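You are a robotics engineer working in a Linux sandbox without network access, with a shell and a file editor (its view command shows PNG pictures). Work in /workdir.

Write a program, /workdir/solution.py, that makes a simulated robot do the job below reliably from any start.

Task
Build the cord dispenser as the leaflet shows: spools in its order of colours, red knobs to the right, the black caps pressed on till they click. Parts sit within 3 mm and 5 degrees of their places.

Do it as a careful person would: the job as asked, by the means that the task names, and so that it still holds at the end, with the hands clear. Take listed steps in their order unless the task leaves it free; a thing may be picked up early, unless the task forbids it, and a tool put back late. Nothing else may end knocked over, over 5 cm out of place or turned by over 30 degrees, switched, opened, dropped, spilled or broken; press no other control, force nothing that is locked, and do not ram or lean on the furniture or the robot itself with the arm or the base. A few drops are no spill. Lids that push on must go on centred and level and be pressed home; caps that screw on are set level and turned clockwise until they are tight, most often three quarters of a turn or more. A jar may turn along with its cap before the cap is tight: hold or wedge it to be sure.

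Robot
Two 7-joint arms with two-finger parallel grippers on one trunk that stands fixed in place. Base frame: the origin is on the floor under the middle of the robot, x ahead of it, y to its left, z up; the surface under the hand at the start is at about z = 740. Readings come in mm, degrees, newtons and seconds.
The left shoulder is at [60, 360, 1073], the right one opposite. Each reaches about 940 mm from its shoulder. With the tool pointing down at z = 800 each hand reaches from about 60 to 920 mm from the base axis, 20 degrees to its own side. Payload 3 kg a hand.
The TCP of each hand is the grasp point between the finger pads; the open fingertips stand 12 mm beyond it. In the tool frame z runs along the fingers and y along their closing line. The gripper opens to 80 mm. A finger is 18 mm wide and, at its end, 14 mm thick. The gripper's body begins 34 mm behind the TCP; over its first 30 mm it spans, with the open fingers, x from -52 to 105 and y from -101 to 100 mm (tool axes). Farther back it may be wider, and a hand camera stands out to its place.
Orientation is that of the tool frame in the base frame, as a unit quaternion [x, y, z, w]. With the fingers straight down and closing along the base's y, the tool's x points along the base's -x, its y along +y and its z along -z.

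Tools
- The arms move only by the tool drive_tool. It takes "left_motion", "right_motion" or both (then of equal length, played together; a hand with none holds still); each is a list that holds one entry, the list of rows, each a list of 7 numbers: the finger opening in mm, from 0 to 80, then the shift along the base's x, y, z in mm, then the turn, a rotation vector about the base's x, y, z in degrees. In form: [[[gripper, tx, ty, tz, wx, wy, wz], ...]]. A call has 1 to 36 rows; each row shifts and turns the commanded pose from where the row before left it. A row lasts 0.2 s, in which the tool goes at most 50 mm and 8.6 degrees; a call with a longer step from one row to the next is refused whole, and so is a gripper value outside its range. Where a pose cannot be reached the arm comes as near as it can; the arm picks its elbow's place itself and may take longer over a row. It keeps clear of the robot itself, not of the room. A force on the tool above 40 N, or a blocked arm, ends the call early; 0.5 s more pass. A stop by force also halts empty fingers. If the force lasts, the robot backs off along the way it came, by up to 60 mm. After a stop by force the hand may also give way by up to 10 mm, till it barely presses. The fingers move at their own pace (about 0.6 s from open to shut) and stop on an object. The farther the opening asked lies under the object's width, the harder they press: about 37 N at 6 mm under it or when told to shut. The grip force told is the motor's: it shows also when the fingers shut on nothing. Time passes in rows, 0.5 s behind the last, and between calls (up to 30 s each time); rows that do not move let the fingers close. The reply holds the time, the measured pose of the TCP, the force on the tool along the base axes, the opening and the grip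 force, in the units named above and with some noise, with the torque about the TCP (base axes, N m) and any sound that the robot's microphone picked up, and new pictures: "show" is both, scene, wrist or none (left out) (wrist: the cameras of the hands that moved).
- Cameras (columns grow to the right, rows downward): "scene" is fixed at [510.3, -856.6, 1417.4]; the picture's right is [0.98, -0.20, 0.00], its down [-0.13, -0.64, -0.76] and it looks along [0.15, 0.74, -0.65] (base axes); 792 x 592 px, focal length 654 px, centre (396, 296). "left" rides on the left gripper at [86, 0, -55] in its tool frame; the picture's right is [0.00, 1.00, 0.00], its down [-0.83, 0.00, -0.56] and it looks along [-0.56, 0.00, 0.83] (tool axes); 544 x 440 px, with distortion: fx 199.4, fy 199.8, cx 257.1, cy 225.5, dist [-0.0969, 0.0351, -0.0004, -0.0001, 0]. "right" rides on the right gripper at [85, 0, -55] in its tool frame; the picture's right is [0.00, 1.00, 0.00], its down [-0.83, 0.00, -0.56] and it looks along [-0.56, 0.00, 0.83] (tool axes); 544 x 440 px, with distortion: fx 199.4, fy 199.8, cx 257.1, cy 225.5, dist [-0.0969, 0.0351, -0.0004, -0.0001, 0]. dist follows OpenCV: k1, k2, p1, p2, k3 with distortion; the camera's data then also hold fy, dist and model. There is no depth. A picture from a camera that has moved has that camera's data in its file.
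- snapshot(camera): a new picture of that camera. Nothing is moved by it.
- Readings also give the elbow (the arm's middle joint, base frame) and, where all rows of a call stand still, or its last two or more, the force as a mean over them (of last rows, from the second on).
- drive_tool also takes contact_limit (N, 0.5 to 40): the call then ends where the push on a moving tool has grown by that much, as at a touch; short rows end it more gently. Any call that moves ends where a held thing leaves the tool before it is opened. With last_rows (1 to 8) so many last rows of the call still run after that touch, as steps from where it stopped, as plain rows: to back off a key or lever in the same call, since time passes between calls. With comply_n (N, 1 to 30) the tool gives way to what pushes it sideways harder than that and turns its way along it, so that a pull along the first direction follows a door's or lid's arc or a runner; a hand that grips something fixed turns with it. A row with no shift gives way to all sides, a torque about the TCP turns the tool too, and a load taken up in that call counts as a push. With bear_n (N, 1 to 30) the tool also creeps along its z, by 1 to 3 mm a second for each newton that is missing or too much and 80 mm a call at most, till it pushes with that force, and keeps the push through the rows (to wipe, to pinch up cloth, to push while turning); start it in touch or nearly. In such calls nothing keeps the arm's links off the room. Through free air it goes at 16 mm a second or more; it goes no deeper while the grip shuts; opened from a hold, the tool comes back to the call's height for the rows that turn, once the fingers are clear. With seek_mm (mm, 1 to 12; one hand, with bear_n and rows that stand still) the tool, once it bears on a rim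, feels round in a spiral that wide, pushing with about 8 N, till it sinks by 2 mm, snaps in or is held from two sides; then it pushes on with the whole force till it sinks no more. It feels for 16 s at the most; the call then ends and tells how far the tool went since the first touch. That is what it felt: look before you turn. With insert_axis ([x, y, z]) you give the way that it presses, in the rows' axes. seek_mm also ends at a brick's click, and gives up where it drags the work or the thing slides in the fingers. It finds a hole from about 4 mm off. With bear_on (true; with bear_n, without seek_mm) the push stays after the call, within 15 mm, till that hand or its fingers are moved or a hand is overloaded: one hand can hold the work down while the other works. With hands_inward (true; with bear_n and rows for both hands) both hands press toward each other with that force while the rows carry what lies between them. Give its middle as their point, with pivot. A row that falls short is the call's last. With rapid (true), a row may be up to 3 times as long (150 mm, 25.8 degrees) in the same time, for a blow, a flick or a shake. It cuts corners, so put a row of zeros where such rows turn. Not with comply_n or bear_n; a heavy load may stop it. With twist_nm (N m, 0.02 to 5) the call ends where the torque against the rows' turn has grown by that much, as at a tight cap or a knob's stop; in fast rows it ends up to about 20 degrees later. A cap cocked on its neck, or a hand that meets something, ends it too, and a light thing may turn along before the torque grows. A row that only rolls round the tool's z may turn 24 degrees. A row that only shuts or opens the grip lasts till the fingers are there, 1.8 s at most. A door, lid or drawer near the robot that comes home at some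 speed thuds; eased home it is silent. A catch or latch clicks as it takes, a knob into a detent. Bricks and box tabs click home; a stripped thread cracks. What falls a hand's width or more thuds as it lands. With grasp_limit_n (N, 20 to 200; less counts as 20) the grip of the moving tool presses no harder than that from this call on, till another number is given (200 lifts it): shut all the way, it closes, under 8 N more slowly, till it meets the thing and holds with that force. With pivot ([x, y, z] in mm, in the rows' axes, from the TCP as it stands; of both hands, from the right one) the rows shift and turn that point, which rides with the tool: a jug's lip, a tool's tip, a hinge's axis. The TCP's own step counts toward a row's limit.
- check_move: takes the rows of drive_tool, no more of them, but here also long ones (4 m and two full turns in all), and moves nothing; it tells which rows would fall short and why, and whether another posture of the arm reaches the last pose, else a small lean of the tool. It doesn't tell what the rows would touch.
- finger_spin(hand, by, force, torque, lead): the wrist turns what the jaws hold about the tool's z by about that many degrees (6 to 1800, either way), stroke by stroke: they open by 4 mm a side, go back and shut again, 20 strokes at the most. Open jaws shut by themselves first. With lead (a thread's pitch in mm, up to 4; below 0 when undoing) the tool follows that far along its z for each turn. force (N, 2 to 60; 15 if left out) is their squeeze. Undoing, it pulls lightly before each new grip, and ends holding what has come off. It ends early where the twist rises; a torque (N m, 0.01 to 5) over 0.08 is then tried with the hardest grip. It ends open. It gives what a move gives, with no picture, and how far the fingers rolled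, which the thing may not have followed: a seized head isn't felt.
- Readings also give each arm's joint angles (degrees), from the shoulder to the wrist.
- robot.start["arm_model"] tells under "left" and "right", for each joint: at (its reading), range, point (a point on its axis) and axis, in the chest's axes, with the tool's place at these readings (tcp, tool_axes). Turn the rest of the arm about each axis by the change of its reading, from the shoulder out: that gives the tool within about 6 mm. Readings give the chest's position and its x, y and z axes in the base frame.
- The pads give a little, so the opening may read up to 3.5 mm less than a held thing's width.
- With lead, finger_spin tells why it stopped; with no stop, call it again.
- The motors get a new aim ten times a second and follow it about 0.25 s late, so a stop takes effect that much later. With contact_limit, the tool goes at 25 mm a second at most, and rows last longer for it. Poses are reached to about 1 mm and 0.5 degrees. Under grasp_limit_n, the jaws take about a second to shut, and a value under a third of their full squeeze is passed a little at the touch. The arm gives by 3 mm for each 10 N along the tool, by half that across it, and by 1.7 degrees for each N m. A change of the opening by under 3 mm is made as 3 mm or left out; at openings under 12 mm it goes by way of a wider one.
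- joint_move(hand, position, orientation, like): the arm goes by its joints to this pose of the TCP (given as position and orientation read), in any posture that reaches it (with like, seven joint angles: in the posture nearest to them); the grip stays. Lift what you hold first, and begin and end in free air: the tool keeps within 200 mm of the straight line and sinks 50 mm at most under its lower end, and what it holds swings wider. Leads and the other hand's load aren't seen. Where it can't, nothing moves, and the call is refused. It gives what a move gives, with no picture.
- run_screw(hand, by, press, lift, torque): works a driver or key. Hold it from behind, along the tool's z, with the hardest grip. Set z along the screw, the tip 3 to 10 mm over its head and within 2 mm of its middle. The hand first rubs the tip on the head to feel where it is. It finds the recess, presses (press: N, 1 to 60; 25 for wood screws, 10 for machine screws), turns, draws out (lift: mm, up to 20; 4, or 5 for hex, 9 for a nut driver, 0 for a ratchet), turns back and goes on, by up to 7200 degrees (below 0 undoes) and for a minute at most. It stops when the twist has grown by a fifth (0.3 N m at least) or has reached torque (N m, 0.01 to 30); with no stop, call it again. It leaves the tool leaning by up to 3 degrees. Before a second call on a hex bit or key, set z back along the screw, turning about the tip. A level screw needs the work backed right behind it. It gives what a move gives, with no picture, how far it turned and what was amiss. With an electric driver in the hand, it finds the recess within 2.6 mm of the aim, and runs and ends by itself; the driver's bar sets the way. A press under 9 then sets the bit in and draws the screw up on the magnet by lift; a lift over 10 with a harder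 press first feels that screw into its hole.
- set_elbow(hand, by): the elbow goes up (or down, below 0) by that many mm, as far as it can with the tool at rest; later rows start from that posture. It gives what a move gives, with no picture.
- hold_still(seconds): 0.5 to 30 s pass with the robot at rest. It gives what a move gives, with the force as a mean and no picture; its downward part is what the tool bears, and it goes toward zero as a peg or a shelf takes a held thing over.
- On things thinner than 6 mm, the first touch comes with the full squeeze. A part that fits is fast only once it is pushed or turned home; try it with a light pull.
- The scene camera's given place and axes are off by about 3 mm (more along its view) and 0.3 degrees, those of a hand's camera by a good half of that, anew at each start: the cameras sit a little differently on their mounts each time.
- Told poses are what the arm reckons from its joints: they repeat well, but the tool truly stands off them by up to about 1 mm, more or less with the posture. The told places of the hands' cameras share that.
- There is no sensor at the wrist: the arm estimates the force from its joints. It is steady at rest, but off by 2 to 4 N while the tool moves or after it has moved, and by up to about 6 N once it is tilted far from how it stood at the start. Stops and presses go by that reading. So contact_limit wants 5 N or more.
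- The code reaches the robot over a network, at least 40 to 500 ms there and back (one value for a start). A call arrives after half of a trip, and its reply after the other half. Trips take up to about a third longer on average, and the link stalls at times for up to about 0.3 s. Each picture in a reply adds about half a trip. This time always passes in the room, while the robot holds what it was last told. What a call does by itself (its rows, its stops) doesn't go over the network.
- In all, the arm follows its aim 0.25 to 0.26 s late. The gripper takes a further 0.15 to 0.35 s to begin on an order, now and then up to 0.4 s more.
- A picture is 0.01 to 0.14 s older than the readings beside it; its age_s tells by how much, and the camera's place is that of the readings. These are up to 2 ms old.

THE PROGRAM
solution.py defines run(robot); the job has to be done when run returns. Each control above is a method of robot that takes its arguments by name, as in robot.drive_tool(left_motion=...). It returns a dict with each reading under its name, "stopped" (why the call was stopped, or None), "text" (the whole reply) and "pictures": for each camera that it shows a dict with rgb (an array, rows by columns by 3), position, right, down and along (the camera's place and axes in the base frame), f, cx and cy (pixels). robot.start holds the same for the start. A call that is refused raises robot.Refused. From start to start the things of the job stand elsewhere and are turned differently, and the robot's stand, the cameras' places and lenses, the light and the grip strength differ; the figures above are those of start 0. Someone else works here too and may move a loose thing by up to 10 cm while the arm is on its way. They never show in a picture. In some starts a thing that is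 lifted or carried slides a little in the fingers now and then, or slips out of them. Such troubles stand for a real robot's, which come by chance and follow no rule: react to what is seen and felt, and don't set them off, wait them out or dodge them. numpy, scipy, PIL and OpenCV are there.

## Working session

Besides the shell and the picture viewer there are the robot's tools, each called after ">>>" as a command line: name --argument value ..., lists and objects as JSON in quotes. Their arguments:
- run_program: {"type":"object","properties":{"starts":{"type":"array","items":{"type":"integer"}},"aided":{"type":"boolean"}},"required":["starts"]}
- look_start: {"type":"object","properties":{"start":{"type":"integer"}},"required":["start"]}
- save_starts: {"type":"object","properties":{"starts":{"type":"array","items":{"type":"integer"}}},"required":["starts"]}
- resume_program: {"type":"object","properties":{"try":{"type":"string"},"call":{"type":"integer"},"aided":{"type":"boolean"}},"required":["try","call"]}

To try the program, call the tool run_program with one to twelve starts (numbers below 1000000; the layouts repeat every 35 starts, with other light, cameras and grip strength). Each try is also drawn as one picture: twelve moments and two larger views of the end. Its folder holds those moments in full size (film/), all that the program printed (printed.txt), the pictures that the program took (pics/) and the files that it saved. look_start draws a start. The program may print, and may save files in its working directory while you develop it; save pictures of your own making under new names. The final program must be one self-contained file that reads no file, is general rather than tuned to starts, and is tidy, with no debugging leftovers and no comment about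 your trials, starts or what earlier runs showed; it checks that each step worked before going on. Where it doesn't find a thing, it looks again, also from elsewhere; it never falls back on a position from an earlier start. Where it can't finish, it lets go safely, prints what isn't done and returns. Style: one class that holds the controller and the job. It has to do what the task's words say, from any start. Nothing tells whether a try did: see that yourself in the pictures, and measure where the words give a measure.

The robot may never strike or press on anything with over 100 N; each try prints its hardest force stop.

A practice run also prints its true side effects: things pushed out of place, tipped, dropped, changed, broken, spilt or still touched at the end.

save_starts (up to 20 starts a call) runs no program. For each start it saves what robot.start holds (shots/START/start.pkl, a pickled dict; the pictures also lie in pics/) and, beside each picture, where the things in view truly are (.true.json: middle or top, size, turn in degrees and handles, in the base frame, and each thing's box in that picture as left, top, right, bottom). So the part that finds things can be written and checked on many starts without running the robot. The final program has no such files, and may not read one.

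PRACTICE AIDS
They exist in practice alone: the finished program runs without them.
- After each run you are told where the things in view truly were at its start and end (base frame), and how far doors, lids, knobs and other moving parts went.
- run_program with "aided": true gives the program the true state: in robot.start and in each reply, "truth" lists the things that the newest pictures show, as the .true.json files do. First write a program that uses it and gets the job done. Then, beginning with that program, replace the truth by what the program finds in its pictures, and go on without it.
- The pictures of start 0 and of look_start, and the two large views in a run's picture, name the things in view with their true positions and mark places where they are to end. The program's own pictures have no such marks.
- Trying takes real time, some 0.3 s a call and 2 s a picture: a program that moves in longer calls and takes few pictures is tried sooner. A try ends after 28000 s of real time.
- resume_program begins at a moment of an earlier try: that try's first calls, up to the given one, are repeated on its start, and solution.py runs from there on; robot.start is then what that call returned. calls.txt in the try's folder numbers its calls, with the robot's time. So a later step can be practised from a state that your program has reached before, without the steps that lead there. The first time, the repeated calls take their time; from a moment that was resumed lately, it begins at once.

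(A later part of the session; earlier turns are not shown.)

```bash
cd /workdir; sed -n 830,1245p dev/job.py
```

```text
                  and all(np.linalg.norm(np.cross(pose[:3] - place, unit(place - view.eye))) > 15 for pose in known)]
        return min(places, key=lambda place: distance(place, guess), default=None)

    def facing_bore(self, hand, cap):
        """The cap's pose with its x toward the bore, found by a look at one of its ends."""
        heading = min((cap[3], cap[3] + 180), key=lambda heading: abs(wrist_turn(hand, pose_at(cap[:3], heading))))
        view = self.look_at(hand, cap[:3], heading, 140, 8)
        end = np.sign(point_in(cap, view.eye)[0])
        return cap if (hollowness(view, cap, end) > 0.27) == (end > 0) else compose(cap, pose_at((0, 0, 0), 180))

    # ------------------------------------------------------ gripping, carrying

    def obstacles(self, ignored=lambda part: False, table=True, plinth=True):
        """The boxes of all that is known to stand about."""
        things = [(self.spool_board, SPOOL_BOARD_SHAPE), (self.rod_board, ROD_BOARD_SHAPE),
                  (self.leaflet, LEAFLET_SHAPE), (self.plinth if plinth else None, PLINTH_SHAPE),
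                  (self.table, VERGES),
                  (pose_at(TABLE * Z), [((0, 0, -100 if table else -3000), (2000, 2000, 100))]),
                  *((part.pose, part.kind.shape) for part in self.standing() if not ignored(part))]
        return np.vstack([boxes_at(pose, shape) for pose, shape in things if pose is not None])

    def standing(self, without=None):
        return [part for part in self.parts if not part.lost and part is not without and not (self.load and self.load.part is part)]

    def screened(self, view, without=None):
        """The view, told which parts may hide something from it."""
        poses = [(part.pose, part.kind) for part in self.standing(without) if not part.rough]
        if self.load:
            poses.append((compose(self.measured(self.load.hand), self.load.held), self.load.part.kind))
        view.blocks = [(compose(pose, pose_at(middle)), np.add(half, -1.5 if kind is SPOOL else 0.5))
                       for pose, kind in poses for middle, half in kind.shape if distance(pose, view.eye) < 350]
        return view

    def grips(self, part, start, hands, tight=False, hopeful=False):
        """The free ways to grip the part at start.

        Tight ones may brush what stands about; hopeful ones disregard what is only roughly known.
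        """
        obstacles, grips = self.obstacles(lambda mate: mate is part or hopeful and mate.rough), []
        for (rank, hand), grasp in product(enumerate(hands), part.kind.grasps + part.kind.spare_grasps * tight):
            hold = best_hold(hand, part, [start], grasp.pose, grasp.width + FINGER_ROOM, obstacles, roll=9 + 16 * tight)
            squeezed = tight and not hold and best_hold(hand, part, [start], grasp.pose, grasp.width + 2, obstacles, roll=25)
            if hold or squeezed:
                cost, pose = hold or squeezed
                grips.append(Record(cost=cost + grasp.penalty + 20 * rank + 25 * (not hold), hand=hand, grasp=grasp, start=start,
                                    pose=pose, opening=grasp.width + (FINGER_ROOM if hold else 6)))
        return sorted(grips, key=lambda grip: grip.cost)

    def best_grip(self, part, grips, goals):
        """The best of these grips with which the part can be brought to all the goals."""
        obstacles, least, best = self.obstacles(lambda mate: mate is part), np.inf, None
        for grip in grips:
            hold = grip.cost < least and best_hold(grip.hand, part, goals, grip.grasp.pose, grip.grasp.width + FINGER_ROOM,
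                                                   obstacles, grip.pose)
            if hold and grip.cost + hold[0] < least:
                least, best = grip.cost + hold[0], grip
        return best

    def plan(self, part, goals, hands, start=None, **options):
        """The best grip that takes the part from start, or from where it lies, straight to the goals."""
        grips = [grip for grip in self.grips(part, part.pose if start is None else start, hands, **options) if not grip.grasp.give]
        return self.best_grip(part, grips, goals) if goals else next(iter(grips), None)

    def stances(self, part, place, rests):
        return [pose_at((*place[:2], TABLE + height), self.table[3] + turn, pitch, roll)
                for height, pitch, roll in rests for turn in (0, 180, 90, -90)]

    def resting_places(self, part):
        """Free poses in which the part can be left to be gripped anew: empty cradles, then open places on the table."""
        cradles = [mate.cradle for mate in self.parts if mate.kind is part.kind and mate.cradle is not None]
        yield from sorted((cradle for cradle in cradles if all(distance(cradle, mate.pose) > 35 for mate in self.standing())),
                          key=lambda cradle: distance(cradle, part.pose))
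        obstacles = self.obstacles(lambda mate: mate is part, table=False)
        places = [point_on(self.table, (x, y, 0)) for x in range(70, 330, 20) for y in range(-450, 451, 12)]
        places = [place for place in places if min(stretch(hand, pose_at(place)) for hand in HANDS) < REACH - 10]
        places.sort(key=lambda place: distance(place, part.pose) + distance(place, self.plinth))
        for rest, margin in product(part.kind.rests, (45, 22)):
            offered = []
            for pose in (pose for place in places for pose in self.stances(part, place, [rest])):
                if not (any(old[3] == pose[3] and distance(old, pose) < 55 for old in offered)
                        or overlap(boxes_at(pose, part.kind.shape, margin), obstacles)):
                    offered.append(pose)
                    yield pose

    def relay(self, part, tight, useful):
        """Takes the part to a useful resting place, if it can."""
        grips = self.grips(part, part.pose, sorted(HANDS, key=lambda hand: stretch(hand, pose_at(part.pose[:3]))), tight)
        for rest in self.resting_places(part) if grips else ():
            grip = self.best_grip(part, grips, [rest])
            if grip and useful(settled(part, rest)):
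                self.pick(part, grip)
                self.set_down(rest)
                return True
        return False

    def fetch(self, part, hands, seats, located=False):
        """Picks the part up so that it can go to these poses on the plinth; if need be, it first moves it or its neighbours."""
        def leads_on(rest):
            return self.plan(part, goals, hands, rest, tight=tight)

        def turns_over(rest):
            grips = self.grips(part, rest, HANDS, tight=True)
            return any(self.best_grip(part, grips, [stance]) and leads_on(settled(part, stance))
                       for stance in self.stances(part, rest, part.kind.rests))

        for attempt in range(7):
            if attempt or not located:
                self.locate(part)
            goals = [compose(self.plinth, seat) for seat in seats]
            if not self.plan(part, goals, hands) and self.plan(part, goals, hands, hopeful=True):
                for mate in self.neighbours(part, 130):
                    if mate.rough:
                        self.locate(mate)
            for tight in (False, True):
                grip = self.plan(part, goals, hands, tight=tight)
                if grip:
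                    self.pick(part, grip)
                    return grip.hand
                if self.relay(part, tight, leads_on):
                    break
            else:
                if not self.relay(part, True, turns_over):
                    self.make_room(part)
        raise Setback(f"no way to grip {part.name}")

    def neighbours(self, part, reach):
        return sorted((mate for mate in self.standing(part) if distance(mate.pose, part.pose) < reach),
                      key=lambda mate: distance(mate.pose, part.pose))

    def make_room(self, part):
        """Gives the fingers room round a part: slides it clear, or moves a loose neighbour or else the plinth away."""
        if part.kind is CHEEK and self.slide_clear(part):
            return
        for mate in self.neighbours(part, 75):
            if mate.kind is SPOOL and not (mate.local is not None and self.has_rod(mate)) or mate.kind is CAP and mate.local is None:
                self.locate(mate)
                if self.relay(mate, True, lambda rest: distance(rest, part.pose) > 70):
                    return
        if self.cheeks[0].local is not None and part.pose[2] < PLINTH_TOP and distance(part.pose, self.plinth) < 220:
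            away = shifted(self.plinth, 75 * unit((self.plinth - part.pose)[:3] * [1, 1, 0]))
            self.slide_plinth(next(self.plinth_sites(lambda site: distance(site, away)), self.plinth))
            self.locate(part)
            if self.relay(part, True, lambda rest: distance(rest, part.pose) > 70):
                return self.bring_plinth()
        raise Setback(f"no way to grip {part.name}")

    def slide_clear(self, cheek):
        """Presses the fingertips on a cheek that lies on its side, and slides it to an open place, if there is one."""
        along, face, _ = axes_of(*cheek.pose[3:]).T
        heading, obstacles = np.degrees(np.arctan2(along[1], along[0])), self.obstacles(lambda mate: mate is cheek, table=False)
        options = []
        for length, way in product(range(30, 181, 15), range(0, 360, 10)) if abs(face[2]) > 0.8 else ():
            shift = length * axes_of(heading + way)[:, 0]
            end = pose_at((*(cheek.pose[:3] + shift)[:2], TABLE + CHEEK_HALF[1]), heading, 0, 90)
            if point_in(self.table, end[:3])[0] > 45 and not overlap(boxes_at(end, [((0, 0, 0), CHEEK_HALF + (5, 0, 22))]), obstacles):
                rubs = sum(overlap(boxes_at(shifted(cheek.pose, share * shift), CHEEK.shape, margin), obstacles)
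                           for share, margin in product((0.2, 0.4, 0.6, 0.8), (-4, -1.5, 1)))
                options.append((length + 30 * rubs, shift, end))
        options.sort(key=lambda option: option[0])
        useful = (option for option in options if self.can_stand_up(cheek, option[2]))
        for (_, shift, end), hand, pitch, turn in product(islice(useful, 30), reversed(HANDS), (0, -22, 22, -35, 35), range(0, 360, 45)):
            start = pose_at(cheek.pose[:3] + 20 * Z, heading + turn, pitch)
            if all(reaches(hand, pose) and not overlap(boxes_at(pose, hand_shape(0)), obstacles)
                   for pose in (shifted(start, share * shift) for share in (0, 0.33, 0.67, 1))):
                self.travel(hand, shifted(start, 15 * Z), opening=0, rest=2)
                self.move(hand, shifted(start, -10 * Z), feel=7)
                self.drive({hand: self.rows(hand, [], rest=3) + self.rows(hand, [shifted(self.aim[hand], shift)], 6)}, bear_n=14)
                self.aim[hand], cheek.pose = self.measured(hand), end
                self.drive_on(hand, 45 * Z, speed=10)
                return True
        return False

    def can_stand_up(self, cheek, pose):
        grips = self.grips(cheek, pose, HANDS, tight=True)
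        return any(self.best_grip(cheek, grips, [stance]) for stance in self.stances(cheek, pose, CHEEK.rests[:2]))

    def close_on(self, part, plan, together=False):
        """Lowers the open fingers round the part and shuts them."""
        hand, width = plan.hand, plan.grasp.width
        rise = heights(boxes_at(plan.start, part.kind.shape))[1] + 18 - plan.pose[2]
        above = shifted(plan.pose, rise * way_out(plan.pose))
        self.travel(hand, above, together=together, opening=min(plan.opening + 6 * (part.kind is CHEEK), 80), rest=2)
        self.correct(hand, above, 1.0)
        if self.move(hand, plan.pose, feel=11, rest=2):
            self.correct(hand, plan.pose, 1.2 if part.kind is SPOOL else 0.7)
        if distance(self.measured(hand), plan.pose) > 3.5 or not -3.5 - plan.grasp.give < self.grip(hand, 0) - width < 2.5:
            part.bad_grasps.append(plan.pose)
            self.open_and_leave(hand, width)
            raise Setback(f"the fingers did not get hold of {part.name}")

    def take(self, part, plan):
        """Notes how the part sits between the shut fingers."""
        held = compose(relative(self.measured(plan.hand), plan.pose) * [1, 0, 1, 0, 1, 0], inverse(plan.grasp.pose))
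        width = self.reading[plan.hand + "_grip_width"] if plan.grasp.give else plan.grasp.width
        self.load = Record(hand=plan.hand, part=part, width=width, origin=plan.start, gripped=held, held=held)
        part.local, part.bad_grasps = None, []

    def pick(self, part, plan):
        self.close_on(part, plan)
        self.take(part, plan)
        if part.untouched and part.kind is not CHEEK and plan.start[2] > TABLE + 18:
            part.cradle = plan.start
        part.untouched = False
        self.drive_on(plan.hand, 24 * Z, speed=10)

    def slide_in(self, view):
        return measure_slide(view, self.load.part, self.load.gripped)

    def note_slide(self, view):
        """Allows for it if a held cheek or rod has slid in the fingers; spools and caps are set by feel."""
        if self.load and self.load.part.kind in (CHEEK, ROD):
            held, score = self.slide_in(view)
            if score > 0.55:
                self.load.held = held

    def holding_at(self, pose, near=None):
        """The hand's pose at which the held part has this pose: the best one, or the one most like near."""
        load = self.load
        best = near is None and best_hold(load.hand, load.part, [pose], inverse(load.held), load.width + FINGER_ROOM,
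                                          self.obstacles(), self.aim[load.hand])
        if best:
            return best[1]
        options = [way[0] for way in holds(load.hand, load.part, [pose], inverse(load.held))]
        if not options:
            raise Setback(f"{load.part.name} cannot be taken there")
        return min(options, key=lambda hold: angle_between(hold, self.aim[load.hand] if near is None else near))

    def arrive(self, hand, where):
        """Takes the hand to where() near the plinth, and sees whether the plinth and the held part are still as they were."""
        self.see_plinth(hand)
        view = self.travel(hand, where(), show=True)
        if not self.plinth_stays(view):
            self.see_plinth(hand, again=True)
            view = self.travel(hand, where(), show=True)
        self.note_slide(view)

    def set_down(self, pose):
        hand, kind = self.load.hand, self.load.part.kind
        self.note_slide(self.travel(hand, shifted(self.holding_at(pose), 40 * Z), show=kind in (CHEEK, ROD)))
        target = self.holding_at(pose)
        if kind is CHEEK and pose[2] > TABLE + 35 and abs(axes_of(*pose[3:])[2, 2]) > 0.9:
            self.ease_in(hand, target)
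        else:
            self.settle(hand, shifted(target, 18 * Z), speed=8)
            self.move(hand, shifted(target, -Z), feel=8, rest=2)
        self.let_go(settled(self.load.part, pose))

    def let_go(self, pose, local=None):
        load, self.load = self.load, None
        load.part.pose, load.part.local, load.part.lost = pose, local, False
        self.open_and_leave(load.hand, load.width)

    def open_and_leave(self, hand, width):
        self.opening[hand] = width + FINGER_ROOM
        self.play(hand, self.rows(hand, [], rest=5) + self.rows(hand, [shifted(self.aim[hand], 42 * way_out(self.aim[hand]))], 10))

    def lose(self):
        """The held part is gone; it is to be sought under the hand, a little way back."""
        load, self.load = self.load, None
        load.part.pose, load.part.lost = compose(self.measured(load.hand), load.held), True
        if load.part.kind is not ROD or not self.threaded(load.part):
            back = (load.origin - load.part.pose)[:2]
            load.part.pose[:3] = *load.part.pose[:2] + unit(back) * min(np.linalg.norm(back) / 3, 35), TABLE + 22

    # ---------------------------------------------------------------- looking

    def find_mount(self, hand):
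        """A first measure of how the hand's camera sits, from its own finger pads."""
        picture = self.reading["pictures"][hand]
        self.gains[hand] = white_balance(picture)
        view = make_view(picture, self.reading[hand + "_position"], self.reading[hand + "_grip_width"], np.zeros(6))
        self.mount[hand] = best_of(fit([view], lambda mount, view: pad_outline(mounted(view, mount)), [0.8 * a, b, 0.6 * a, 0, 0, 0],
                                       [4, 4, 4, 0.1, 0.1, 0.2], widths=(5, 3, 2, 2)) for a, b in product((-3, 0, 3), repeat=2))[0]

    def view(self, hand):
        return make_view(self.reading["pictures"][hand], self.reading[hand + "_position"], self.reading[hand + "_grip_width"],
                         self.mount[hand], self.gains[hand])

    def look_from(self, hand, pose):
        """A picture from this pose, or from as near it as the hand can safely go."""
        while stretch(hand, pose) > REACH - 6:
            pose = shifted(pose, 5 * unit(SHOULDERS[hand] - pose[:3]) * [1, 1, 0])
        while pose[2] < 1000 and not self.free(hand, [pose], 80):
            pose = shifted(pose, 8 * Z)
        return self.travel(hand, pose, opening=80, show=True)

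    def look_at(self, hand, target, heading, gap, pitch=0.0):
        ahead = axes_of(heading, pitch) @ DOWN @ (CAMERA_PLACE + gap * CAMERA_AXES[:, 2])
        return self.look_from(hand, pose_at(target - ahead, heading, pitch))

    # ----------------------------------------------------------------- moving

    def measured(self, hand):
        axes = Rotation.from_quat(self.reading[hand + "_orientation"]).as_matrix() @ DOWN
        return pose_from(self.reading[hand + "_position"], axes, self.aim[hand][3])

    def rows(self, hand, poses, speed=40, spin=7.5, rest=0, start=None):
        """Rows that lead the hand through these poses, each with the pose at which it leaves the hand."""
        rows, last = [], self.aim[hand] if start is None else start
        for pose in poses:
            pose = unwound(hand, last, pose)
            turn = max(abs(pose[3] - last[3]), angle_between(last, pose)) + np.abs(pose[4:] - last[4:]).max() / 2
            for step in blend(last, pose, int(max(distance(last, pose) / speed, turn / spin)) + 2)[1:]:
                twist = Rotation.from_matrix(axes_of(*step[3:]) @ axes_of(*last[3:]).T).as_rotvec()
                rows.append(([self.opening[hand], *(step - last)[:3], *np.degrees(twist)], step))
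                last = step
        return rows + [([self.opening[hand], 0, 0, 0, 0, 0, 0], last)] * rest

    def drive(self, rows, **options):
        """Plays each hand's rows, and tells whether they were stopped."""
        try:
            self.reading = self.robot.drive_tool(
                **{hand + "_motion": [[[float(value) for value in row] for row, _ in own]] for hand, own in rows.items()}, **options)
        except self.robot.Refused as refusal:
            raise Setback(str(refusal))
        self.clicks += any(line.startswith("heard") and ("snap" in line or "click" in line) for line in self.reading["text"].splitlines())
        for hand, own in rows.items():
            self.aim[hand] = own[-1][1]
        if self.reading["stopped"]:
            self.aim = {hand: self.measured(hand) for hand in HANDS}
        if self.load and (self.reading[self.load.hand + "_grip_width"] < self.load.width - 5
                          or "left the tool" in (self.reading["stopped"] or "")):
            name = self.load.part.name
            self.lose()
            raise Setback(f"{name} slipped out of the fingers")
        return bool(self.reading["stopped"])

    def play(self, hand, rows, feel=None, show=False):
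        """With feel, it goes slowly and gives False where it meets that many newtons; with show, it ends with a picture."""
        for first in range(0, len(rows), 36):
            options = {"contact_limit": feel} if feel else {"show": "wrist"} if show and first + 36 >= len(rows) else {}
            if self.drive({hand: rows[first:first + 36]}, **options):
                if feel:
                    return False
                raise Setback(f"the {hand} hand was stopped: {self.reading['stopped']}")
        return True

    def move(self, hand, *poses, speed=40, spin=7.5, rest=0, feel=None):
        return self.play(hand, self.rows(hand, poses, min(speed, 4) if feel else speed, spin, rest), feel)

    def move_both(self, goals, speed, rest=0):
        """Moves the hands together, and tells whether they were stopped."""
        rows = {hand: self.rows(hand, [goals[hand]], speed) for hand in HANDS}
        count = max(map(len, rows.values())) + rest
        return self.drive({hand: own + self.rows(hand, [], rest=count - len(own), start=own[-1][1]) for hand, own in rows.items()})

    def drive_on(self, hand, shift, **options):
        return self.move(hand, shifted(self.aim[hand], shift), **options)

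    def settle(self, hand, pose, **options):
        self.move(hand, pose, rest=2, **options)
        self.correct(hand, pose)

    def correct(self, hand, pose, leeway=0.5):
        """Brings the hand from near this pose to within leeway of it, if its joints allow."""
        if distance(self.aim[hand], pose) > 0.1:
            self.move(hand, pose, speed=8, rest=2)
        for _ in range(4):
            error = unwound(hand, self.aim[hand], pose) - self.measured(hand)
            if np.abs(error / [1, 1, 1, 0.7, 0.7, 0.7]).max() < leeway or np.abs(error).max() > 8:
                break
            self.move(hand, self.aim[hand] + 0.7 * error, speed=8, rest=2)
        if distance(self.measured(hand), pose) > 3 or angle_between(self.measured(hand), pose) > 3:
            raise Setback(f"the {hand} hand does not reach its place")
        self.aim[hand] = (self.measured(hand) + unwound(hand, self.aim[hand], pose)) / 2

    def grip(self, hand, opening):
        self.opening[hand] = opening
        for _ in range(2):
            if not self.drive({hand: self.rows(hand, [], rest=5)}):
                break
        return self.reading[hand + "_grip_width"]

    def free(self, hand, poses, opening):
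        """Whether the hand, and what it holds, keeps well clear of everything at these poses, even if that sinks in the fingers."""
        obstacles = np.vstack([self.obstacles(), boxes_at(pose_at((0, 0, TABLE)), [((0, 0, 0), (2000, 2000, 32))])])
        for pose in poses:
            boxes = [boxes_at(pose, hand_shape(opening), 8)]
            if self.load and self.load.hand == hand:
                held = compose(pose, self.load.held)
                boxes += [boxes_at(shifted(held, -sunk * Z), self.load.part.kind.shape, 8) for sunk in (0, 18)]
            if overlap(np.vstack(boxes), obstacles):
                return False
        return True

    def travel(self, hand, pose, together=False, opening=None, rest=0, show=False):
        """Goes up as far as needed, across and down to this pose. Unless the hands work together, the other makes way."""
        start = self.aim[hand]
        pose = unwound(hand, start, pose)
        path = blend(start, pose, int(distance(start, pose) / 14 + abs(pose[3] - start[3]) / 8) + 2)
        gaps = path[:, :2] - self.aim[other(hand)][:2]
        if not together and ((np.linalg.norm(gaps, axis=1) < 270) | (SIDES[hand] * gaps[:, 1] > -150)).any():
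            self.park(other(hand))
        loaded = self.load and self.load.hand == hand
        opening = self.opening[hand] if loaded or opening is None else opening
        for level in np.arange(min(start[2], pose[2], 1000), 1008, 8):
            path[:, 2] = np.linspace(max(start[2], level), max(pose[2], level), len(path))
            if self.free(hand, path, max(opening, self.opening[hand])):
                break
        rows = self.rows(hand, [path[0]], 20, rest=1) if path[0, 2] > start[2] + 1 else []
        self.opening[hand] = opening
        descends = path[-1, 2] > pose[2] + 1
        rows += self.rows(hand, [path[-1]], 28 if loaded else 40, 6 if loaded else 7.5, 2 * descends, rows[-1][1] if rows else None)
        rows += self.rows(hand, [pose], 12, rest=2 if show else rest, start=rows[-1][1])
        self.play(hand, rows, show=show)
        if (show or rest > 1) and (distance(self.measured(hand), pose) > 2 or angle_between(self.measured(hand), pose) > 1.5):
            self.aim[hand] = self.measured(hand)
        return self.view(hand) if show else None

    def park(self, hand):
        if distance(self.aim[hand], PARKING[hand]) > 5:
            self.travel(hand, PARKING[hand], together=True, opening=80)


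def run(robot):
    Assembler(robot).build()
```

```bash
cd /workdir; cat dev/see.py
```

```text
from contextlib import suppress
from itertools import combinations, islice, permutations, product
from core import *

# ------------------------------------------------------------ finding things

TABLE = 740.0
BOARD_TOP = TABLE + 8
SPOOL_CRADLE_LEVEL = TABLE + 25.3
ROD_CRADLE_LEVEL = TABLE + 26.6
CAP_CRADLE_LEVEL = TABLE + 21.1
PLINTH_TOP = TABLE + PLINTH_HEIGHT
SPOOL_BOARD_HALF = np.array([82.0, 122.0])
ROD_BOARD_HALF = np.array([105.0, 122.0])
LEAFLET_X = 980.0
WORKPLACE = np.array([[440.0, -760.0], [1000.0, 400.0]])


def darkness(view):
    return -np.log(view.light.mean(2) + 0.01)


def warmth(view):
    return 3 * np.log((view.light[..., 0] + 0.01) / (view.light[..., 2] + 0.01))


def slope_map(views, channel, top, foot, grain):
    """The workplace from above: how the channel changes along x and along y, no edge counting for more than a clear one.

    A thing that stands out in the channel shows its far edges at the height of its top and its near ones at its foot.
    """
    xs, ys = (np.arange(low, high, grain) for low, high in WORKPLACE.T)
    total, count = np.zeros((len(xs), len(ys), 2), np.float32), np.zeros((len(xs), len(ys), 1), np.float32)
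    for view in views:
        image = channel(view).astype(np.float32)
        for level, side in ((top, 1), (foot, -1)):
            points = np.stack([*np.meshgrid(xs, ys, indexing="ij"), np.full((len(xs), len(ys)), level)], -1)
            slopes = np.stack(np.gradient(cv2.GaussianBlur(sample(image, project(view, points)), (0, 0), 1.0)), -1)
            back = unit(view.eye - points)
            weight = cv2.erode(in_sight(view, points).astype(np.uint8), np.ones((5, 5), np.uint8))[..., None] * back[..., 2:] ** 4
            fits = side * (slopes * back[..., :2]).sum(-1, keepdims=True) > 0
            total += weight * fits * slopes / (np.linalg.norm(slopes, axis=-1, keepdims=True) + 0.08)
            count += weight / 2
    return total / (count + 0.02)


def find_rectangles(views, half, channel, levels, headings, count=1, grain=2.0):
    """The level rectangles of this size that stand out most in the channel, as poses of their tops; levels are those of top and foot."""
    slopes = slope_map(views, channel, *levels, grain)
    reach = int(np.hypot(*half) / grain) + 3
    grid = np.stack(np.meshgrid(*[np.arange(-reach, reach + 1) * grain] * 2, indexing="ij"), -1)
    scores = []
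    for heading in headings:
        inside = np.clip((half - np.abs(grid @ axes_of(heading)[:2, :2])).min(-1) / (2 * grain) + 0.5, 0, 1)
        scores.append(sum(cv2.filter2D(slopes[..., k], -1, np.gradient(inside, axis=k).astype(np.float32),
                                       borderType=cv2.BORDER_CONSTANT) for k in (0, 1)))
    scores, found = np.array(scores) * grain / (4 * half.sum()), []
    for _ in range(count):
        turn, i, j = np.unravel_index(scores.argmax(), scores.shape)
        found.append((pose_at((*WORKPLACE[0] + grain * np.array([i, j]), levels[0]), headings[turn]), scores.max()))
        scores[:, max(i - 8, 0):i + 9, max(j - 8, 0):j + 9] = -1
    return found


def find_table_edge(views, grain=2.0):
    """The table's near edge, as a pose on it whose x points into the table."""
    slopes = slope_map(views, lambda view: warmth(view) - darkness(view) / 2, TABLE, TABLE, grain)[..., 0]
    ys, xs = np.arange(-500.0, 250.0, 5), np.arange(WORKPLACE[0, 0], 700, grain)
    lines = [(x, heading) for x in xs for heading in np.arange(-8, 8.1, 0.5)]
    cells = np.array([np.c_[ys, x - ys * np.tan(np.radians(heading))] for x, heading in lines])
    scores = sample(slopes, (cells - WORKPLACE[0, ::-1]) / grain).mean(1)
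    x, heading = lines[scores.argmax()]
    return pose_at((x, 0, TABLE), heading)


# ---------------------------------------------------------- coloured things

# Hue, how far it may be off, and the least saturation.
TINTS = {"red": (0, 13, 0.48), "orange": (24, 8, 0.66), "yellow": (49, 9, 0.56),
         "green": (118, 30, 0.38), "blue": (224, 18, 0.45), "purple": (275, 20, 0.36)}


def ramp(values, width):
    return np.clip(values / width + 0.5, 0, 1)


def tinted(view, colour):
    """For each pixel how surely it has this colour, from 0 to 1."""
    if colour not in view.tints:
        hue, saturation, value = cv2.split(cv2.cvtColor(cv2.GaussianBlur(view.rgb, (0, 0), 0.7), cv2.COLOR_RGB2HSV))
        if colour == "black":
            value = value / cv2.blur(cv2.dilate(cv2.medianBlur(value, 5), np.ones((31, 31), np.uint8)), (41, 41))
            view.tints[colour] = ramp(0.36 + 0.26 * ramp(0.33 - saturation, 0.15) - value, 0.3)
        else:
            middle, play, least = TINTS[colour]
            view.tints[colour] = (ramp(play - np.abs(wrap(hue - middle)), play) * ramp(saturation - least, 0.3)
                                  * ramp(value - 0.06, 0.04))
    return view.tints[colour]


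def patches(view, colour):
    """The middle and the hull of each solid patch of this colour."""
    mask = cv2.morphologyEx((tinted(view, colour) > 0.45).astype(np.uint8), cv2.MORPH_OPEN, np.ones((2, 2), np.uint8))
    found = []
    for rim in cv2.findContours(mask, cv2.RETR_EXTERNAL, cv2.CHAIN_APPROX_NONE)[0]:
        hull, (left, top, width, height) = cv2.convexHull(rim)[:, 0], cv2.boundingRect(rim)
        inside = cv2.fillConvexPoly(np.zeros((height, width), np.uint8), hull - [left, top], 1) > 0
        solid = mask[top:top + height, left:left + width][inside].mean() > (0.7 if colour == "black" else 0.45)
        if solid and cv2.contourArea(hull) > 3:
            found.append((np.array(cv2.minAreaRect(hull)[0]) - 0.5, hull.astype(np.float32)))
    return found


def find_blobs(view, colour, level):
    """The place and the width of each patch of this colour, taken to lie at the given height."""
    blobs = []
    for middle, hull in patches(view, colour):
        place = ground(view, middle, level)[0]
        area = cv2.contourArea(ground(view, hull, level)[:, :2].astype(np.float32))
        if in_sight(view, place):
            blobs.append((place, np.sqrt(area * unit(view.eye - place)[2])))
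    return blobs


def chroma(view, colour):
    """How strongly each pixel leans to this colour's hue; unlike tinted, it changes evenly across an edge."""
    red, green, blue = cv2.split(cv2.GaussianBlur(view.rgb, (0, 0), 0.6))
    hue = np.radians(TINTS[colour][0])
    lean = (red - (green + blue) / 2) * np.cos(hue) + 0.866 * (green - blue) * np.sin(hue)
    return (1.5 * lean / (np.maximum(np.maximum(red, green), blue) + 0.1)).astype(np.float32)


def redness(view):
    red, green, blue = cv2.split(cv2.GaussianBlur(view.rgb, (0, 0), 0.6))
    return 1.2 * (red - 2 * green + blue) / (red + 0.25)


def rod_tint(view):
    """High on a red knob and on a steel shaft, which is cooler than the wood and the table round it."""
    return 2 * np.maximum(redness(view) - 0.15, 0) - np.minimum(warmth(view), 2.5) / 3


def shaft_heading(views, knob):
    """The way in which a shaft leads off from this place, and how clearly it does."""
    headings, scores = np.arange(-180.0, 180.0, 1.0), 0
    along = np.stack([np.cos(np.radians(headings)), np.sin(np.radians(headings)), np.full(len(headings), -0.015)], 1)[:, None]
    line = knob + along * np.arange(16.0, 172.0, 4)[:, None]
    for view in views:
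        image, aside = cv2.GaussianBlur(rod_tint(view), (0, 0), 1.0), 8 * unit(np.cross(along, view.eye - line))
        middle, one, other = (sample(image, project(view, line + k * aside)) for k in (0, 1, -1))
        stands_out = np.clip((middle - np.maximum(one, other)) / 0.1, 0, 1)
        scores = scores + (stands_out * in_sight(view, line)).mean(1) / len(views)
    return headings[scores.argmax()], scores.max()


def hollowness(view, cap, end):
    """How much darker than its rim the middle of this end of a cap is: near 0 at the closed end."""
    turn = np.arange(24) * np.pi / 12
    discs = np.array([[(8.5 * end, r * np.cos(a), r * np.sin(a)) for a in turn] for r in (1.5, 3.0, 4.5, 6.0)])
    value = sample(view.rgb.max(2), project(view, point_on(cap, discs)))
    return 1 - np.percentile(value[:3], 15) / np.percentile(value[2:], 70)


def read_leaflet(view):
    """The colours of the back row and of the front row, from left to right, in the leaflet's picture from above; and its y."""
    spots = {}
    for colour in TINTS:
        rays = np.array([ray_through(view, middle)[0] for middle, _ in patches(view, colour)]).reshape(-1, 3)
        upright = view.eye + rays * (LEAFLET_X - view.eye[0]) / np.maximum(rays[:, :1], 0.05)
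        spots[colour] = (upright[:, 1:] * [-1, 1])[upright[:, 2] > TABLE - 20]
    if not all(map(len, spots.values())):
        return None
    grid = np.array([(column, row, 1) for row in (1, 0) for column in range(3)], float)
    orders, best = np.array(list(permutations(range(6)))), (0.12, None)
    for seed in spots["purple"]:
        near = [group[np.argsort(np.linalg.norm(group - seed, axis=1))[:count]]
                for group, count in zip(spots.values(), (3, 2, 2, 1, 1, 1))]
        for six in product(*near):
            points = np.array(six)[orders]
            frames = np.linalg.pinv(grid) @ points
            across, up = frames[:, 0], frames[:, 1]
            square = (across[:, 0] > 4 * np.abs(across[:, 1])) & (up[:, 1] > 2 * np.abs(up[:, 0]))
            miss = np.where(square, np.abs(grid @ frames - points).max((1, 2)) / (np.abs(across[:, 0]) + 1e-6), 9)
            if miss.min() < best[0]:
                best = miss.min(), (np.array(list(spots))[orders[miss.argmin()]].reshape(2, 3).tolist(), -np.mean(six, 0)[0])
    return best[1]


# ------------------------------------------------------------ measuring parts
# Each measure takes the views, the part and a guess of its pose, and gives its pose and how well that fits.

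def best_of(fits):
    return max(fits, key=lambda result: result[1])


def blob_near(view, part, place):
    """The place of the patch of the part's colour and size that lies nearest to this place, at its height."""
    places = [spot for spot, width in find_blobs(view, part.colour, place[2]) if 0.6 < width / part.kind.blob < 1.35]
    return min(places, key=lambda spot: distance(spot, place), default=None)


def blob_centre(views, part, place):
    """Where the views' rays to the part's patch meet."""
    spots = [blob_near(view, part, place) for view in views]
    if any(spot is None or distance(spot, place) > 35 for spot in spots):
        return None
    across = [np.eye(3) - np.outer(way, way) for way in (unit(spot - view.eye) for spot, view in zip(spots, views))]
    return np.linalg.solve(sum(across) + 0.002 * np.eye(3), sum(a @ spot for a, spot in zip(across, spots)) + 0.002 * place)


def measure_cylinder(views, part, guess, outline):
    centre = blob_centre(views, part, guess[:3])
    if centre is None:
        return guess, 0.0
    pitches, spread = ((0, 35, -35), [6, 6, 6, 25, 8, 0]) if len(views) > 1 else ((0,), [6, 6, 0, 25, 0, 0])
    turns = [guess[3:5], (0, 90), *product((0, 45, 90, 135), pitches)]
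    return best_of(fit(views, outline, pose_at(centre, *turn), spread, lambda view: tinted(view, part.colour), swell=0.7)
                   for turn in turns)


def at_rest(pose):
    """A cylinder that is found nearly lying or nearly standing is just that."""
    way = axes_of(*pose[3:])[:, 0]
    heading, pitch = np.degrees([np.arctan2(way[1], way[0]), np.arcsin(np.clip(way[2], -1, 1))])
    return pose_at(pose[:3], heading, 0 if abs(pitch) < 7 else np.copysign(90, pitch) if abs(pitch) > 80 else pitch)


def measure_spool(views, part, guess):
    pose, score = measure_cylinder(views, part, guess, spool_outline)
    pose = at_rest(pose)
    cradled = abs(pose[2] - SPOOL_CRADLE_LEVEL) < 4 and not pose[4]
    if cradled:
        pose[2] = SPOOL_CRADLE_LEVEL
    spread = [3, 3, 0 if cradled or len(views) == 1 else 3, 5, 0, 0]
    return fit(views, spool_outline, pose, spread, lambda view: chroma(view, part.colour), (4, 3, 2), 0.7)[0], score


def coverage(view, colour, pose, half, radius):
    """How much of the side of a cylinder here has this colour; None if too little of it is in sight."""
    eye = point_in(pose, view.eye)
    angles = np.arctan2(eye[2], eye[1]) + np.linspace(-1, 1, 9)
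    points = point_on(pose, [(x, radius * np.cos(a), radius * np.sin(a)) for x in np.linspace(-half, half, 9) for a in angles])
    points = points[in_sight(view, points)]
    return sample(tinted(view, colour), project(view, points)).mean() if len(points) > 45 else None


def measure_cap(views, part, guess):
    def refined(start, spread):
        return fit(views, lambda pose, view: button_outline(pose, view, 1), start, spread, None, (4, 3, 2), 0.5)

    rough = measure_cylinder(views, part, guess, lambda pose, view: cylinder_outline(pose, view, 7.4, 9.6))
    start = at_rest(rough[0])
    fine = refined(start, [2, 2, 2, 6, 3, 0])
    if abs(start[2] - CAP_CRADLE_LEVEL) < 5:
        pose, score = best_of(refined(pose_at((*start[:2], CAP_CRADLE_LEVEL), heading), [2, 2, 0, 6, 0, 0])
                              for heading in ([start[3]] if abs(start[4]) < 20 else range(0, 180, 15)))
        fine = best_of([fine, (pose, score + 0.12)])
    pose, score = fine if fine[1] > 0.6 else rough
    core = point_on(pose, 5 * np.vstack([np.eye(3), -np.eye(3)]))
    black = min(sample(tinted(view, "black"), project(view, core)).mean() for view in views)
    return at_rest(pose), score * min(black / 0.7, 1) * (rough[1] > 0)


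def measure_knob(views, guess):
    return fit(views, button_outline, guess, [5, 5, 5 * (len(views) > 1), 0, 0, 0], redness, swell=0.5)


def on_line(rod, knob):
    """Whether a rod with its knob here has its tip in its holes."""
    if rod.goal is None:
        return False
    x, y, z = point_in(rod.goal, knob)
    return -166 < x < 8 and abs(y) < 4 - x / 25 and -4 + x / 16 < z < 4


def measure_rod(views, part, guess):
    centre = blob_centre(views, part, guess[:3])
    if centre is None:
        return guess, 0.0
    knob, score = measure_knob(views, pose_at(centre, guess[3]))
    if on_line(part, knob[:3]):
        return measure_knob(views, pose_at(knob[:3], part.goal[3]))
    heading, clearness = shaft_heading(views, centre)
    knob, score = measure_knob(views, pose_at(centre, heading))
    pose, _ = best_of(fit(views, shaft_outline, knob + [0, 0, 0, 0, pitch, 0], [0, 0, 0, 3, 3, 0], rod_tint, swell=0.3)
                      for pitch in (0, -4, 4))
    if len(views) == 1 or abs(pose[2] - ROD_CRADLE_LEVEL) < 2 and abs(pose[4]) < 2:
        pose[[2, 4]] = ROD_CRADLE_LEVEL, 0
    return pose, score * (clearness > 0.35)


def find_holes(view, count=12):
    """The pixels of the small spots that are most clearly darker than light wood all round them."""
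    red, _, blue = cv2.split(cv2.GaussianBlur(view.rgb, (0, 0), 0.9))
    rings = [cv2.circle(np.zeros((19, 19), np.uint8), (9, 9), radius, 1) for radius in (5, 8)]
    around = np.max([cv2.erode(red, ring) for ring in rings], 0)
    depth = (1 - red / (around + 0.01)) * (around > 0.4 * np.median(red)) * (cv2.blur(red - 1.2 * blue, (15, 15)) > 0)
    depth = cv2.GaussianBlur(np.maximum(depth, 0), (0, 0), 1.5)
    rows, columns = np.nonzero((depth == cv2.dilate(depth, np.ones((9, 9), np.uint8))) & (depth > 0.04))
    return np.c_[columns, rows][np.argsort(-depth[rows, columns])[:count]]


def cheeks_by_holes(view):
    """The poses at which a cheek would show its holes at two of the view's dark spots."""
    levels = np.arange(TABLE + 4, TABLE + 75)
    for pair, pitch in product(combinations(ray_through(view, find_holes(view)), 2), (0, -12, 12)):
        ends = [view.eye + ray * ((levels + side * ROW_Y * np.sin(np.radians(pitch)) - view.eye[2]) / min(ray[2], -0.02))[:, None]
                for ray, side in zip(pair, (-1, 1))]
        miss = np.abs(np.linalg.norm(ends[1] - ends[0], axis=1) - 2 * ROW_Y)
        one, two = (end[miss.argmin()] for end in ends)
        heading = np.degrees(np.arctan2(*(two - one)[1::-1]))
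        for roll in range(-90, 90, 10) if miss.min() < 1.5 else ():
            face = compose(pose_at((one + two) / 2, heading, pitch), pose_at((0, 0, 0), 0, 0, roll))
            pose = compose(face, pose_at(-np.copysign(CHEEK_HALF[1], point_in(face, view.eye)[1]) * Y))
            if abs(unit(point_in(pose, view.eye))[1]) > 0.2 and -6 < heights(boxes_at(pose, CHEEK.shape))[0] - TABLE < 50:
                yield pose


def cheek_support(views, pose, width):
    """The share of a cheek's outline that has a clear edge within so many pixels, times that of its face that has one hue."""
    shares = []
    for view in views:
        outline = cheek_outline(pose, view)
        outline = outline[(outline[:, 10] > 0) & in_sight(view, outline[:, :3])]
        face = point_on(pose, CHEEK_FACE_GRID * [1, np.sign(point_in(pose, view.eye)[1]), 1])
        face = face[in_sight(view, face) & (face[:, 2] > pose[2] - 13)]
        if len(outline) < 30 or len(face) < 10:
            continue
        hues = np.diff(np.log(sample(view.light, project(view, face)) + 0.01))
        plain = np.mean(np.abs(hues - np.median(hues, 0)).max(1) < 0.15)
        shares.append(plain * np.clip(find_edges(view, view.light, outline, width, 0.015)[2] / 0.08, 0, 1).mean())
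    return sum(shares) / len(views)


def fit_cheek(views, start, spread):
    def changed(numbers):
        return pose_from(start[:3] + numbers[:3], axes_of(*numbers[3:]) @ axes_of(*start[3:]), start[3])

    pose = changed(fit(views, lambda numbers, view: cheek_outline(changed(numbers), view), np.zeros(6), spread)[0])
    return pose, cheek_support(views, pose, 1.0)


def squared(pose):
    """A box that is found nearly square to the table is just that."""
    axes = axes_of(*pose[3:])
    nearest = np.abs(axes[2]).argmax()
    lean = np.degrees(np.cross(axes[:, nearest] * np.sign(axes[2, nearest]), Z))
    return pose_from(pose[:3], turned(lean) @ axes, pose[3]) if np.linalg.norm(lean) < 3 else pose


def seek_cheeks(views, known, poses, width, count):
    """Measures cheeks, other than the known ones, at the likeliest of these poses, taken to be right within so many pixels."""
    def new(pose):
        return all(distance(pose, taken) > 15 for taken in known)

    poses = sorted(filter(new, poses), key=lambda pose: -cheek_support(views, pose, width))[:count]
    return [(squared(pose), score - 0.05) for pose, score in (fit_cheek(views, pose, [6] * 6) for pose in poses) if new(pose)]


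def measure_cheek(views, guess, known):
    """Seeks a cheek at the guess, else lying anyhow where its holes show, else upright near the guess."""
    pose, score = best_of(fit_cheek(views, compose(guess, pose_at((0, aside, 0), turn)), [5, 5, 0, 3, 0, 0])
                          for aside in (0, -5, 5) for turn in (0, -3, 3))
    fits = [(pose, score), *seek_cheeks(views, [], [pose], 2.5, 1)]
    if best_of(fits)[1] < 0.7:
        fits += seek_cheeks(views, known, [pose for view in views for pose in cheeks_by_holes(view)], 2.5, 10)
    if best_of(fits)[1] < 0.7:
        foot = pose_at((*guess[:2], TABLE), guess[3])
        grid = product((-20, 0, 20), range(-64, 65, 8), (31, 39, 64), range(-36, 37, 6))
        fits += seek_cheeks(views, known, [compose(foot, pose_at(place, turn)) for *place, turn in grid], 5, 15)
    return best_of(fits)


def tip_shows(view, rod):
    """How clearly a shaft shows just short of this rod's tip, and no longer just beyond it."""
    line = point_on(rod, np.outer(ROD_TIP + np.r_[-28:-3:3, 8:21:1.5], X))
    aside = 6.5 * unit(np.cross(axes_of(*rod[3:])[:, 0], view.eye - line))
    middle, *sides = (np.log(sample(view.light, project(view, line + k * aside)) + 0.01) for k in (0, 1, -1))
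    stands_out = np.clip(np.linalg.norm(middle - sides, axis=2).min(0) / 0.4, 0, 1)
    seen = in_sight(view, line)
    return np.sum((stands_out * seen)[:9]) / max(seen[:9].sum(), 5) - np.sum((stands_out * seen)[9:]) / max(seen[9:].sum(), 3)


def measure_slide(view, part, gripped):
    """How a held cheek or rod now sits in the fingers, in which it may have sunk and tipped since it was gripped."""
    down, view.blocks = -axes_of(*view.hand[3:])[2] * [1, 0, 1], []

    def held(sunk, tipped, ahead=0.0, aside=0.0, askew=0.0):
        return compose(pose_at(sunk * down + ahead * np.cross(Y, down) + aside * Y, askew, tipped), gripped)

    def model(numbers, view):
        pose = compose(view.hand, held(*numbers))
        if part.kind is CHEEK:
            return cheek_outline(pose, view, np.inf)
        return np.vstack([button_outline(pose, view, 0), shaft_outline(pose, view, 0)])

    def channel(view):
        return np.dstack([rod_tint(view), darkness(view) / 2])

    def likeliest(fits):
        return max(fits, key=lambda found: found[1] - 0.004 * np.abs(found[0][:2]).sum())

    if part.kind is CHEEK:
        (sunk, tipped, *_), score = likeliest(
            fit([view], model, [*start, 0, 0, 0], [3, 2, 0.5, 0.7, 0.5], None, (6, 4, 3, 2), 0.3)
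            for start in product((0, 5, 10, 15, 20), (0, -6, 6)))
        return held(sunk * (abs(sunk) > 3.5), tipped * (abs(tipped) > 5)), score
    fits = [fit([view], model, [0, tipped, 0, 0, 0], [0.5, 2, 0.5, 0.7, 0.5], channel, (6, 4, 3, 2), 0.3)
            for tipped in (0, -2, 2, 4, 7, 10, 13, 16)]
    (sunk, tipped, _, aside, askew), score = likeliest(
        (numbers, (score + tip_shows(view, compose(view.hand, held(*numbers)))) / 2) for numbers, score in fits)
    slid = abs(sunk + ROD_TIP * np.radians(tipped)) > 3
    return held(sunk * slid, tipped * slid, 0, aside, askew), score


# --------------------------------------------------------------------- parts

def grasp(place, heading, pitch, width, penalty=0.0, give=0.0):
    """A hand's pose in a part's frame, with the part's width between the pads and what the grasp is worth to avoid.

    A part that is gripped askew may turn in the shutting fingers and so become narrower by give.
    """
    return Record(pose=pose_at(place, heading, pitch), width=width, penalty=penalty, give=give)


def slanted(rise, heading, pitch, *rest):
    return grasp(axes_of(heading, pitch) @ (rise * Z), heading, pitch, *rest)


def over_cheek(along, pitch):
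    """A grasp across the width of a cheek that lies flat, the fingertips just clear of the table."""
    rise = 12.3 * np.cos(np.radians(pitch)) + 9.3 * np.sin(np.radians(abs(pitch))) - 3.8
    return Record(pose=relative(pose_at((0, 0, 0), 0, 0, 90), pose_at((along, 0, rise), 0, pitch)), width=61, penalty=5 * (not along), give=0)


ROLLS = [axes_of(0, 0, roll) for roll in (*range(-8, 9, 2), *range(10, 351, 5))]

# turns leave a part looking the same; rests are the height, pitch and roll at which it stays put on the table.
SPOOL = Record(
    shape=[((0, 0, 0), (22, 14.5, 9)), ((0, 0, 0), (22, 9, 14.5))], blob=29, measure=measure_spool,
    rests=[(14.5, 0, 0), (22.3, 90, 0)],
    turns=np.array([flip @ roll for flip in (axes_of(0), axes_of(180)) for roll in ROLLS]),
    grasps=[slanted(7.5, 0, 0, 28, 0), slanted(4, 90, 0, 44, 12), *(slanted(9, 0, pitch, 28, 5) for pitch in (-20, 20)),
            *(slanted(7, 0, pitch, 28, 15) for pitch in (-90, -60, -45, -30, 30, 45, 60))],
    spare_grasps=[slanted(11, 90, 0, 44, 20), slanted(18, 0, -90, 28, 20),
                  *(grasp((x, 0, 9), 0, pitch, 28, 20) for x in (-13, 13) for pitch in (0, -25, 25)),
                  *(grasp((x, 0, 9), 0, 0, 29, 45) for x in (-22, 22))])
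CAP = Record(
    shape=[((0, 0, 0), (9, 10, 10))], blob=19, measure=measure_cap, rests=[(10, 0, 0), (13.2, 30, 0), (13.2, -30, 0)],
    turns=np.array(ROLLS),
    grasps=[grasp((-1, 0, 8.3), 0, 0, 20), grasp((-1, 0, 8.3), 180, 0, 20, 15),
            *(slanted(10, heading, pitch, 20, 10) for heading in (0, 180) for pitch in (-45, 45))],
    spare_grasps=[*(slanted(8.3, heading, 0, 18, 15) for heading in (-90, 90)),
                  *(slanted(9, heading, pitch, 20, 15) for heading in (0, 180) for pitch in (-90, -20, 20)),
                  *(slanted(9, heading, pitch, 26, 45, 8) for heading in range(0, 360, 15) if heading % 90 for pitch in (0, -20))])
ROD = Record(
    shape=[((0, 0, 0), (9, 10, 10)), ((94, 0, 0), (85, 3.5, 3.5))], blob=19, measure=measure_rod, rests=[(10, -2.1, 0)],
    turns=np.array(ROLLS),
    grasps=[grasp((-7, 0, 3), 180, -50, 20), grasp((-7, 0, 3.5), 180, -42, 20, 25), grasp((0, 0, 5), 180, -10, 20, 40)],
    spare_grasps=[grasp((-5, 0, 7.5), 180, -50, 20), grasp((0, 0, 8), 0, 0, 20, 10),
                  *(grasp((x, 0, 7), heading, 0, 7, 10) for x in (45, 75, 105, 130) for heading in (0, 180))])
CHEEK = Record(
    shape=[((0, 0, 0), CHEEK_HALF)], rests=[(30.5, 0, 0), (50, 90, 0), (4.5, 0, 90)],
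    turns=np.array([axes_of(heading, pitch) for heading in (0, 180) for pitch in (0, 180)]),
    grasps=[grasp((0, 0, 11), 0, 8, 9), grasp((0, 0, 15), 0, 20, 9, 5), grasp((0, 0, 29), 0, 0, 9, 40)],
    spare_grasps=[grasp((28, 0, 14), 0, -45, 9, 30), grasp((-28, 0, 14), 0, 45, 9, 30),
                  *(grasp((x, 0, 22), 0, pitch, 9, 20) for x in (-30, 30) for pitch in (-20, 0, 20)),
                  *(over_cheek(x, pitch) for x, pitch in ((0, 0), (0, -20), (0, 20), (32, 0), (-32, 0), (-32, 20), (32, -36), (32, -48)))])
```

```bash
cd /workdir; cat w/tr.sh w/st.sh w/ev.sh dev/ld.py; bash w/tr.sh 050_start65 250 274 230
```

```text
#!/bin/bash
# tr.sh run from to
awk -v a=${2:-0} -v b=${3:-99999} '$1+0>=a && $1+0<=b' /workdir/runs/$1/trace.txt | grep -v "measure \[\|examine \|plinth_stays v\|= True\|^.\{12\} *= \[ *[0-9]\|note_slide v\|bring_plinth $" | cut -c1-${4:-200}
#!/bin/bash
# st.sh run from to : story only
awk -v a=${2:-0} -v b=${3:-99999} '$1+0>=a && $1+0<=b' /workdir/runs/$1/trace.txt | grep -A1 --no-group-separator "locate \|close_on\|set_down\|SETBACK\|slide_\|make_room\|DROP\|heard\|stopped\|force" | grep "true-est.*yaw\|close_on\|set_down\|SETBACK\|slide_\|make_room\|DROP\|heard\|stopped\|force" | sed 's/^ *\([0-9]*\) *[0-9.]* */\1 /; s/  */ /g; s/\[ /[/g; s/\. / /g' | cut -c1-${4:-150}
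#!/bin/bash
# ev.sh RUNPREFIX : setbacks and verdicts
for f in /workdir/runs/$1*/trace.txt; do echo "$(basename $(dirname $f)): $(grep SETBACK $f | sed 's/^ *\([0-9]*\) .*SETBACK \(the \)\?/\1:/' | cut -c1-55 | tr '\n' '|') $(grep VERDICT $f | sed 's/.*VERDICT//; s/|.*//' | cut -c1-120)"; done
import pickle,sys,glob,time
sys.path.insert(0,'/workdir/dev')
from job import *
from mont import mont
np.set_printoptions(precision=2,suppress=True,linewidth=200)
def load(run):
    d=pickle.load(open(f'/workdir/runs/{run}/data.pkl','rb')); gains={}; mounts={}
    for e in d:
        if e['h'] not in gains: gains[e['h']]=white_balance(e['pic'])
        mounts[e['h']]=e['mount']
    for e in d:
        r=e['read']; h=e['h']
        e['v']=make_view(e['pic'],r[h+'_position'],r[h+'_grip_width'],mounts[h],e.get('gains',gains[h])); e['truth']=r.get('truth') or []
    return d
def true(d,name):
    out=[]
    for e in d:
        for t in e['truth']:
            if t['name']==name and not any(np.linalg.norm(np.subtract(t['centre'],o[:3]))<3 for o in out): out.append(pose_at(t['centre'],t['yaw']))
    return out
def bgr(v): return np.ascontiguousarray(np.clip(v.rgb[:,:,::-1]*255,0,255).astype(np.uint8))
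def draw(v,pts,k=3,crop=None,im=None,col=(0,255,0)):
    if im is None: im=cv2.resize(bgr(v),None,fx=k,fy=k,interpolation=cv2.INTER_CUBIC)
    uv=project(v,pts)
    for p in uv: cv2.circle(im,tuple(int(round((c+.5)*k-.5)) for c in p),1,col,-1)
    if crop:
        c=(uv.mean(0)*k).astype(int); im=cv2.getRectSubPix(im,(crop[0]*k,crop[1]*k),tuple(map(float,c)))
    return im
S18=[f'018_start{s}' for s in (1,2,4,6,7,8,9,10,11,12,13,15)]
def views(run,*ns):
    D=pickle.load(open(f'/workdir/runs/{run}/data.pkl','rb')); out=[]
    for n in ns:
        e=D[n]; r=e['read'];h=e['h']; v=make_view(e['pic'],r[h+'_position'],r[h+'_grip_width'],e['mount'],e['gains']); v.e=e; out.append(v)
    return out
 254  723.2  slip_on second cap
 259  731.0   span 191.6 F [1.2, 7.0, 3.0] [0.5, -1.3, -1.1]
 262  735.0   let_go [674.6  18.6 782.6 -90.3   0.    0. ] [-89.2  28.   13.9   0.    0.    0. ]
 263  737.8  put_finger left [-100.2   28.    13.9]
 266  742.5  press_home second cap
 267  743.7   span 195.4 F [0.8, 1.5, -0.6] [-0.9, -0.2, 0.6]
 268  744.9   span 191.2 F [1.2, 1.5, -1.0] [0.0, -3.6, -0.3]
 269  746.1   span 187.6 F [0.9, 2.0, -1.3] [-1.2, -5.5, -0.2]
 271  749.0   SETBACK the cap has not clicked
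 271  749.0 recover 
 273  751.0 set_cap second cap second rod
 273  751.0  see_plinth left
```

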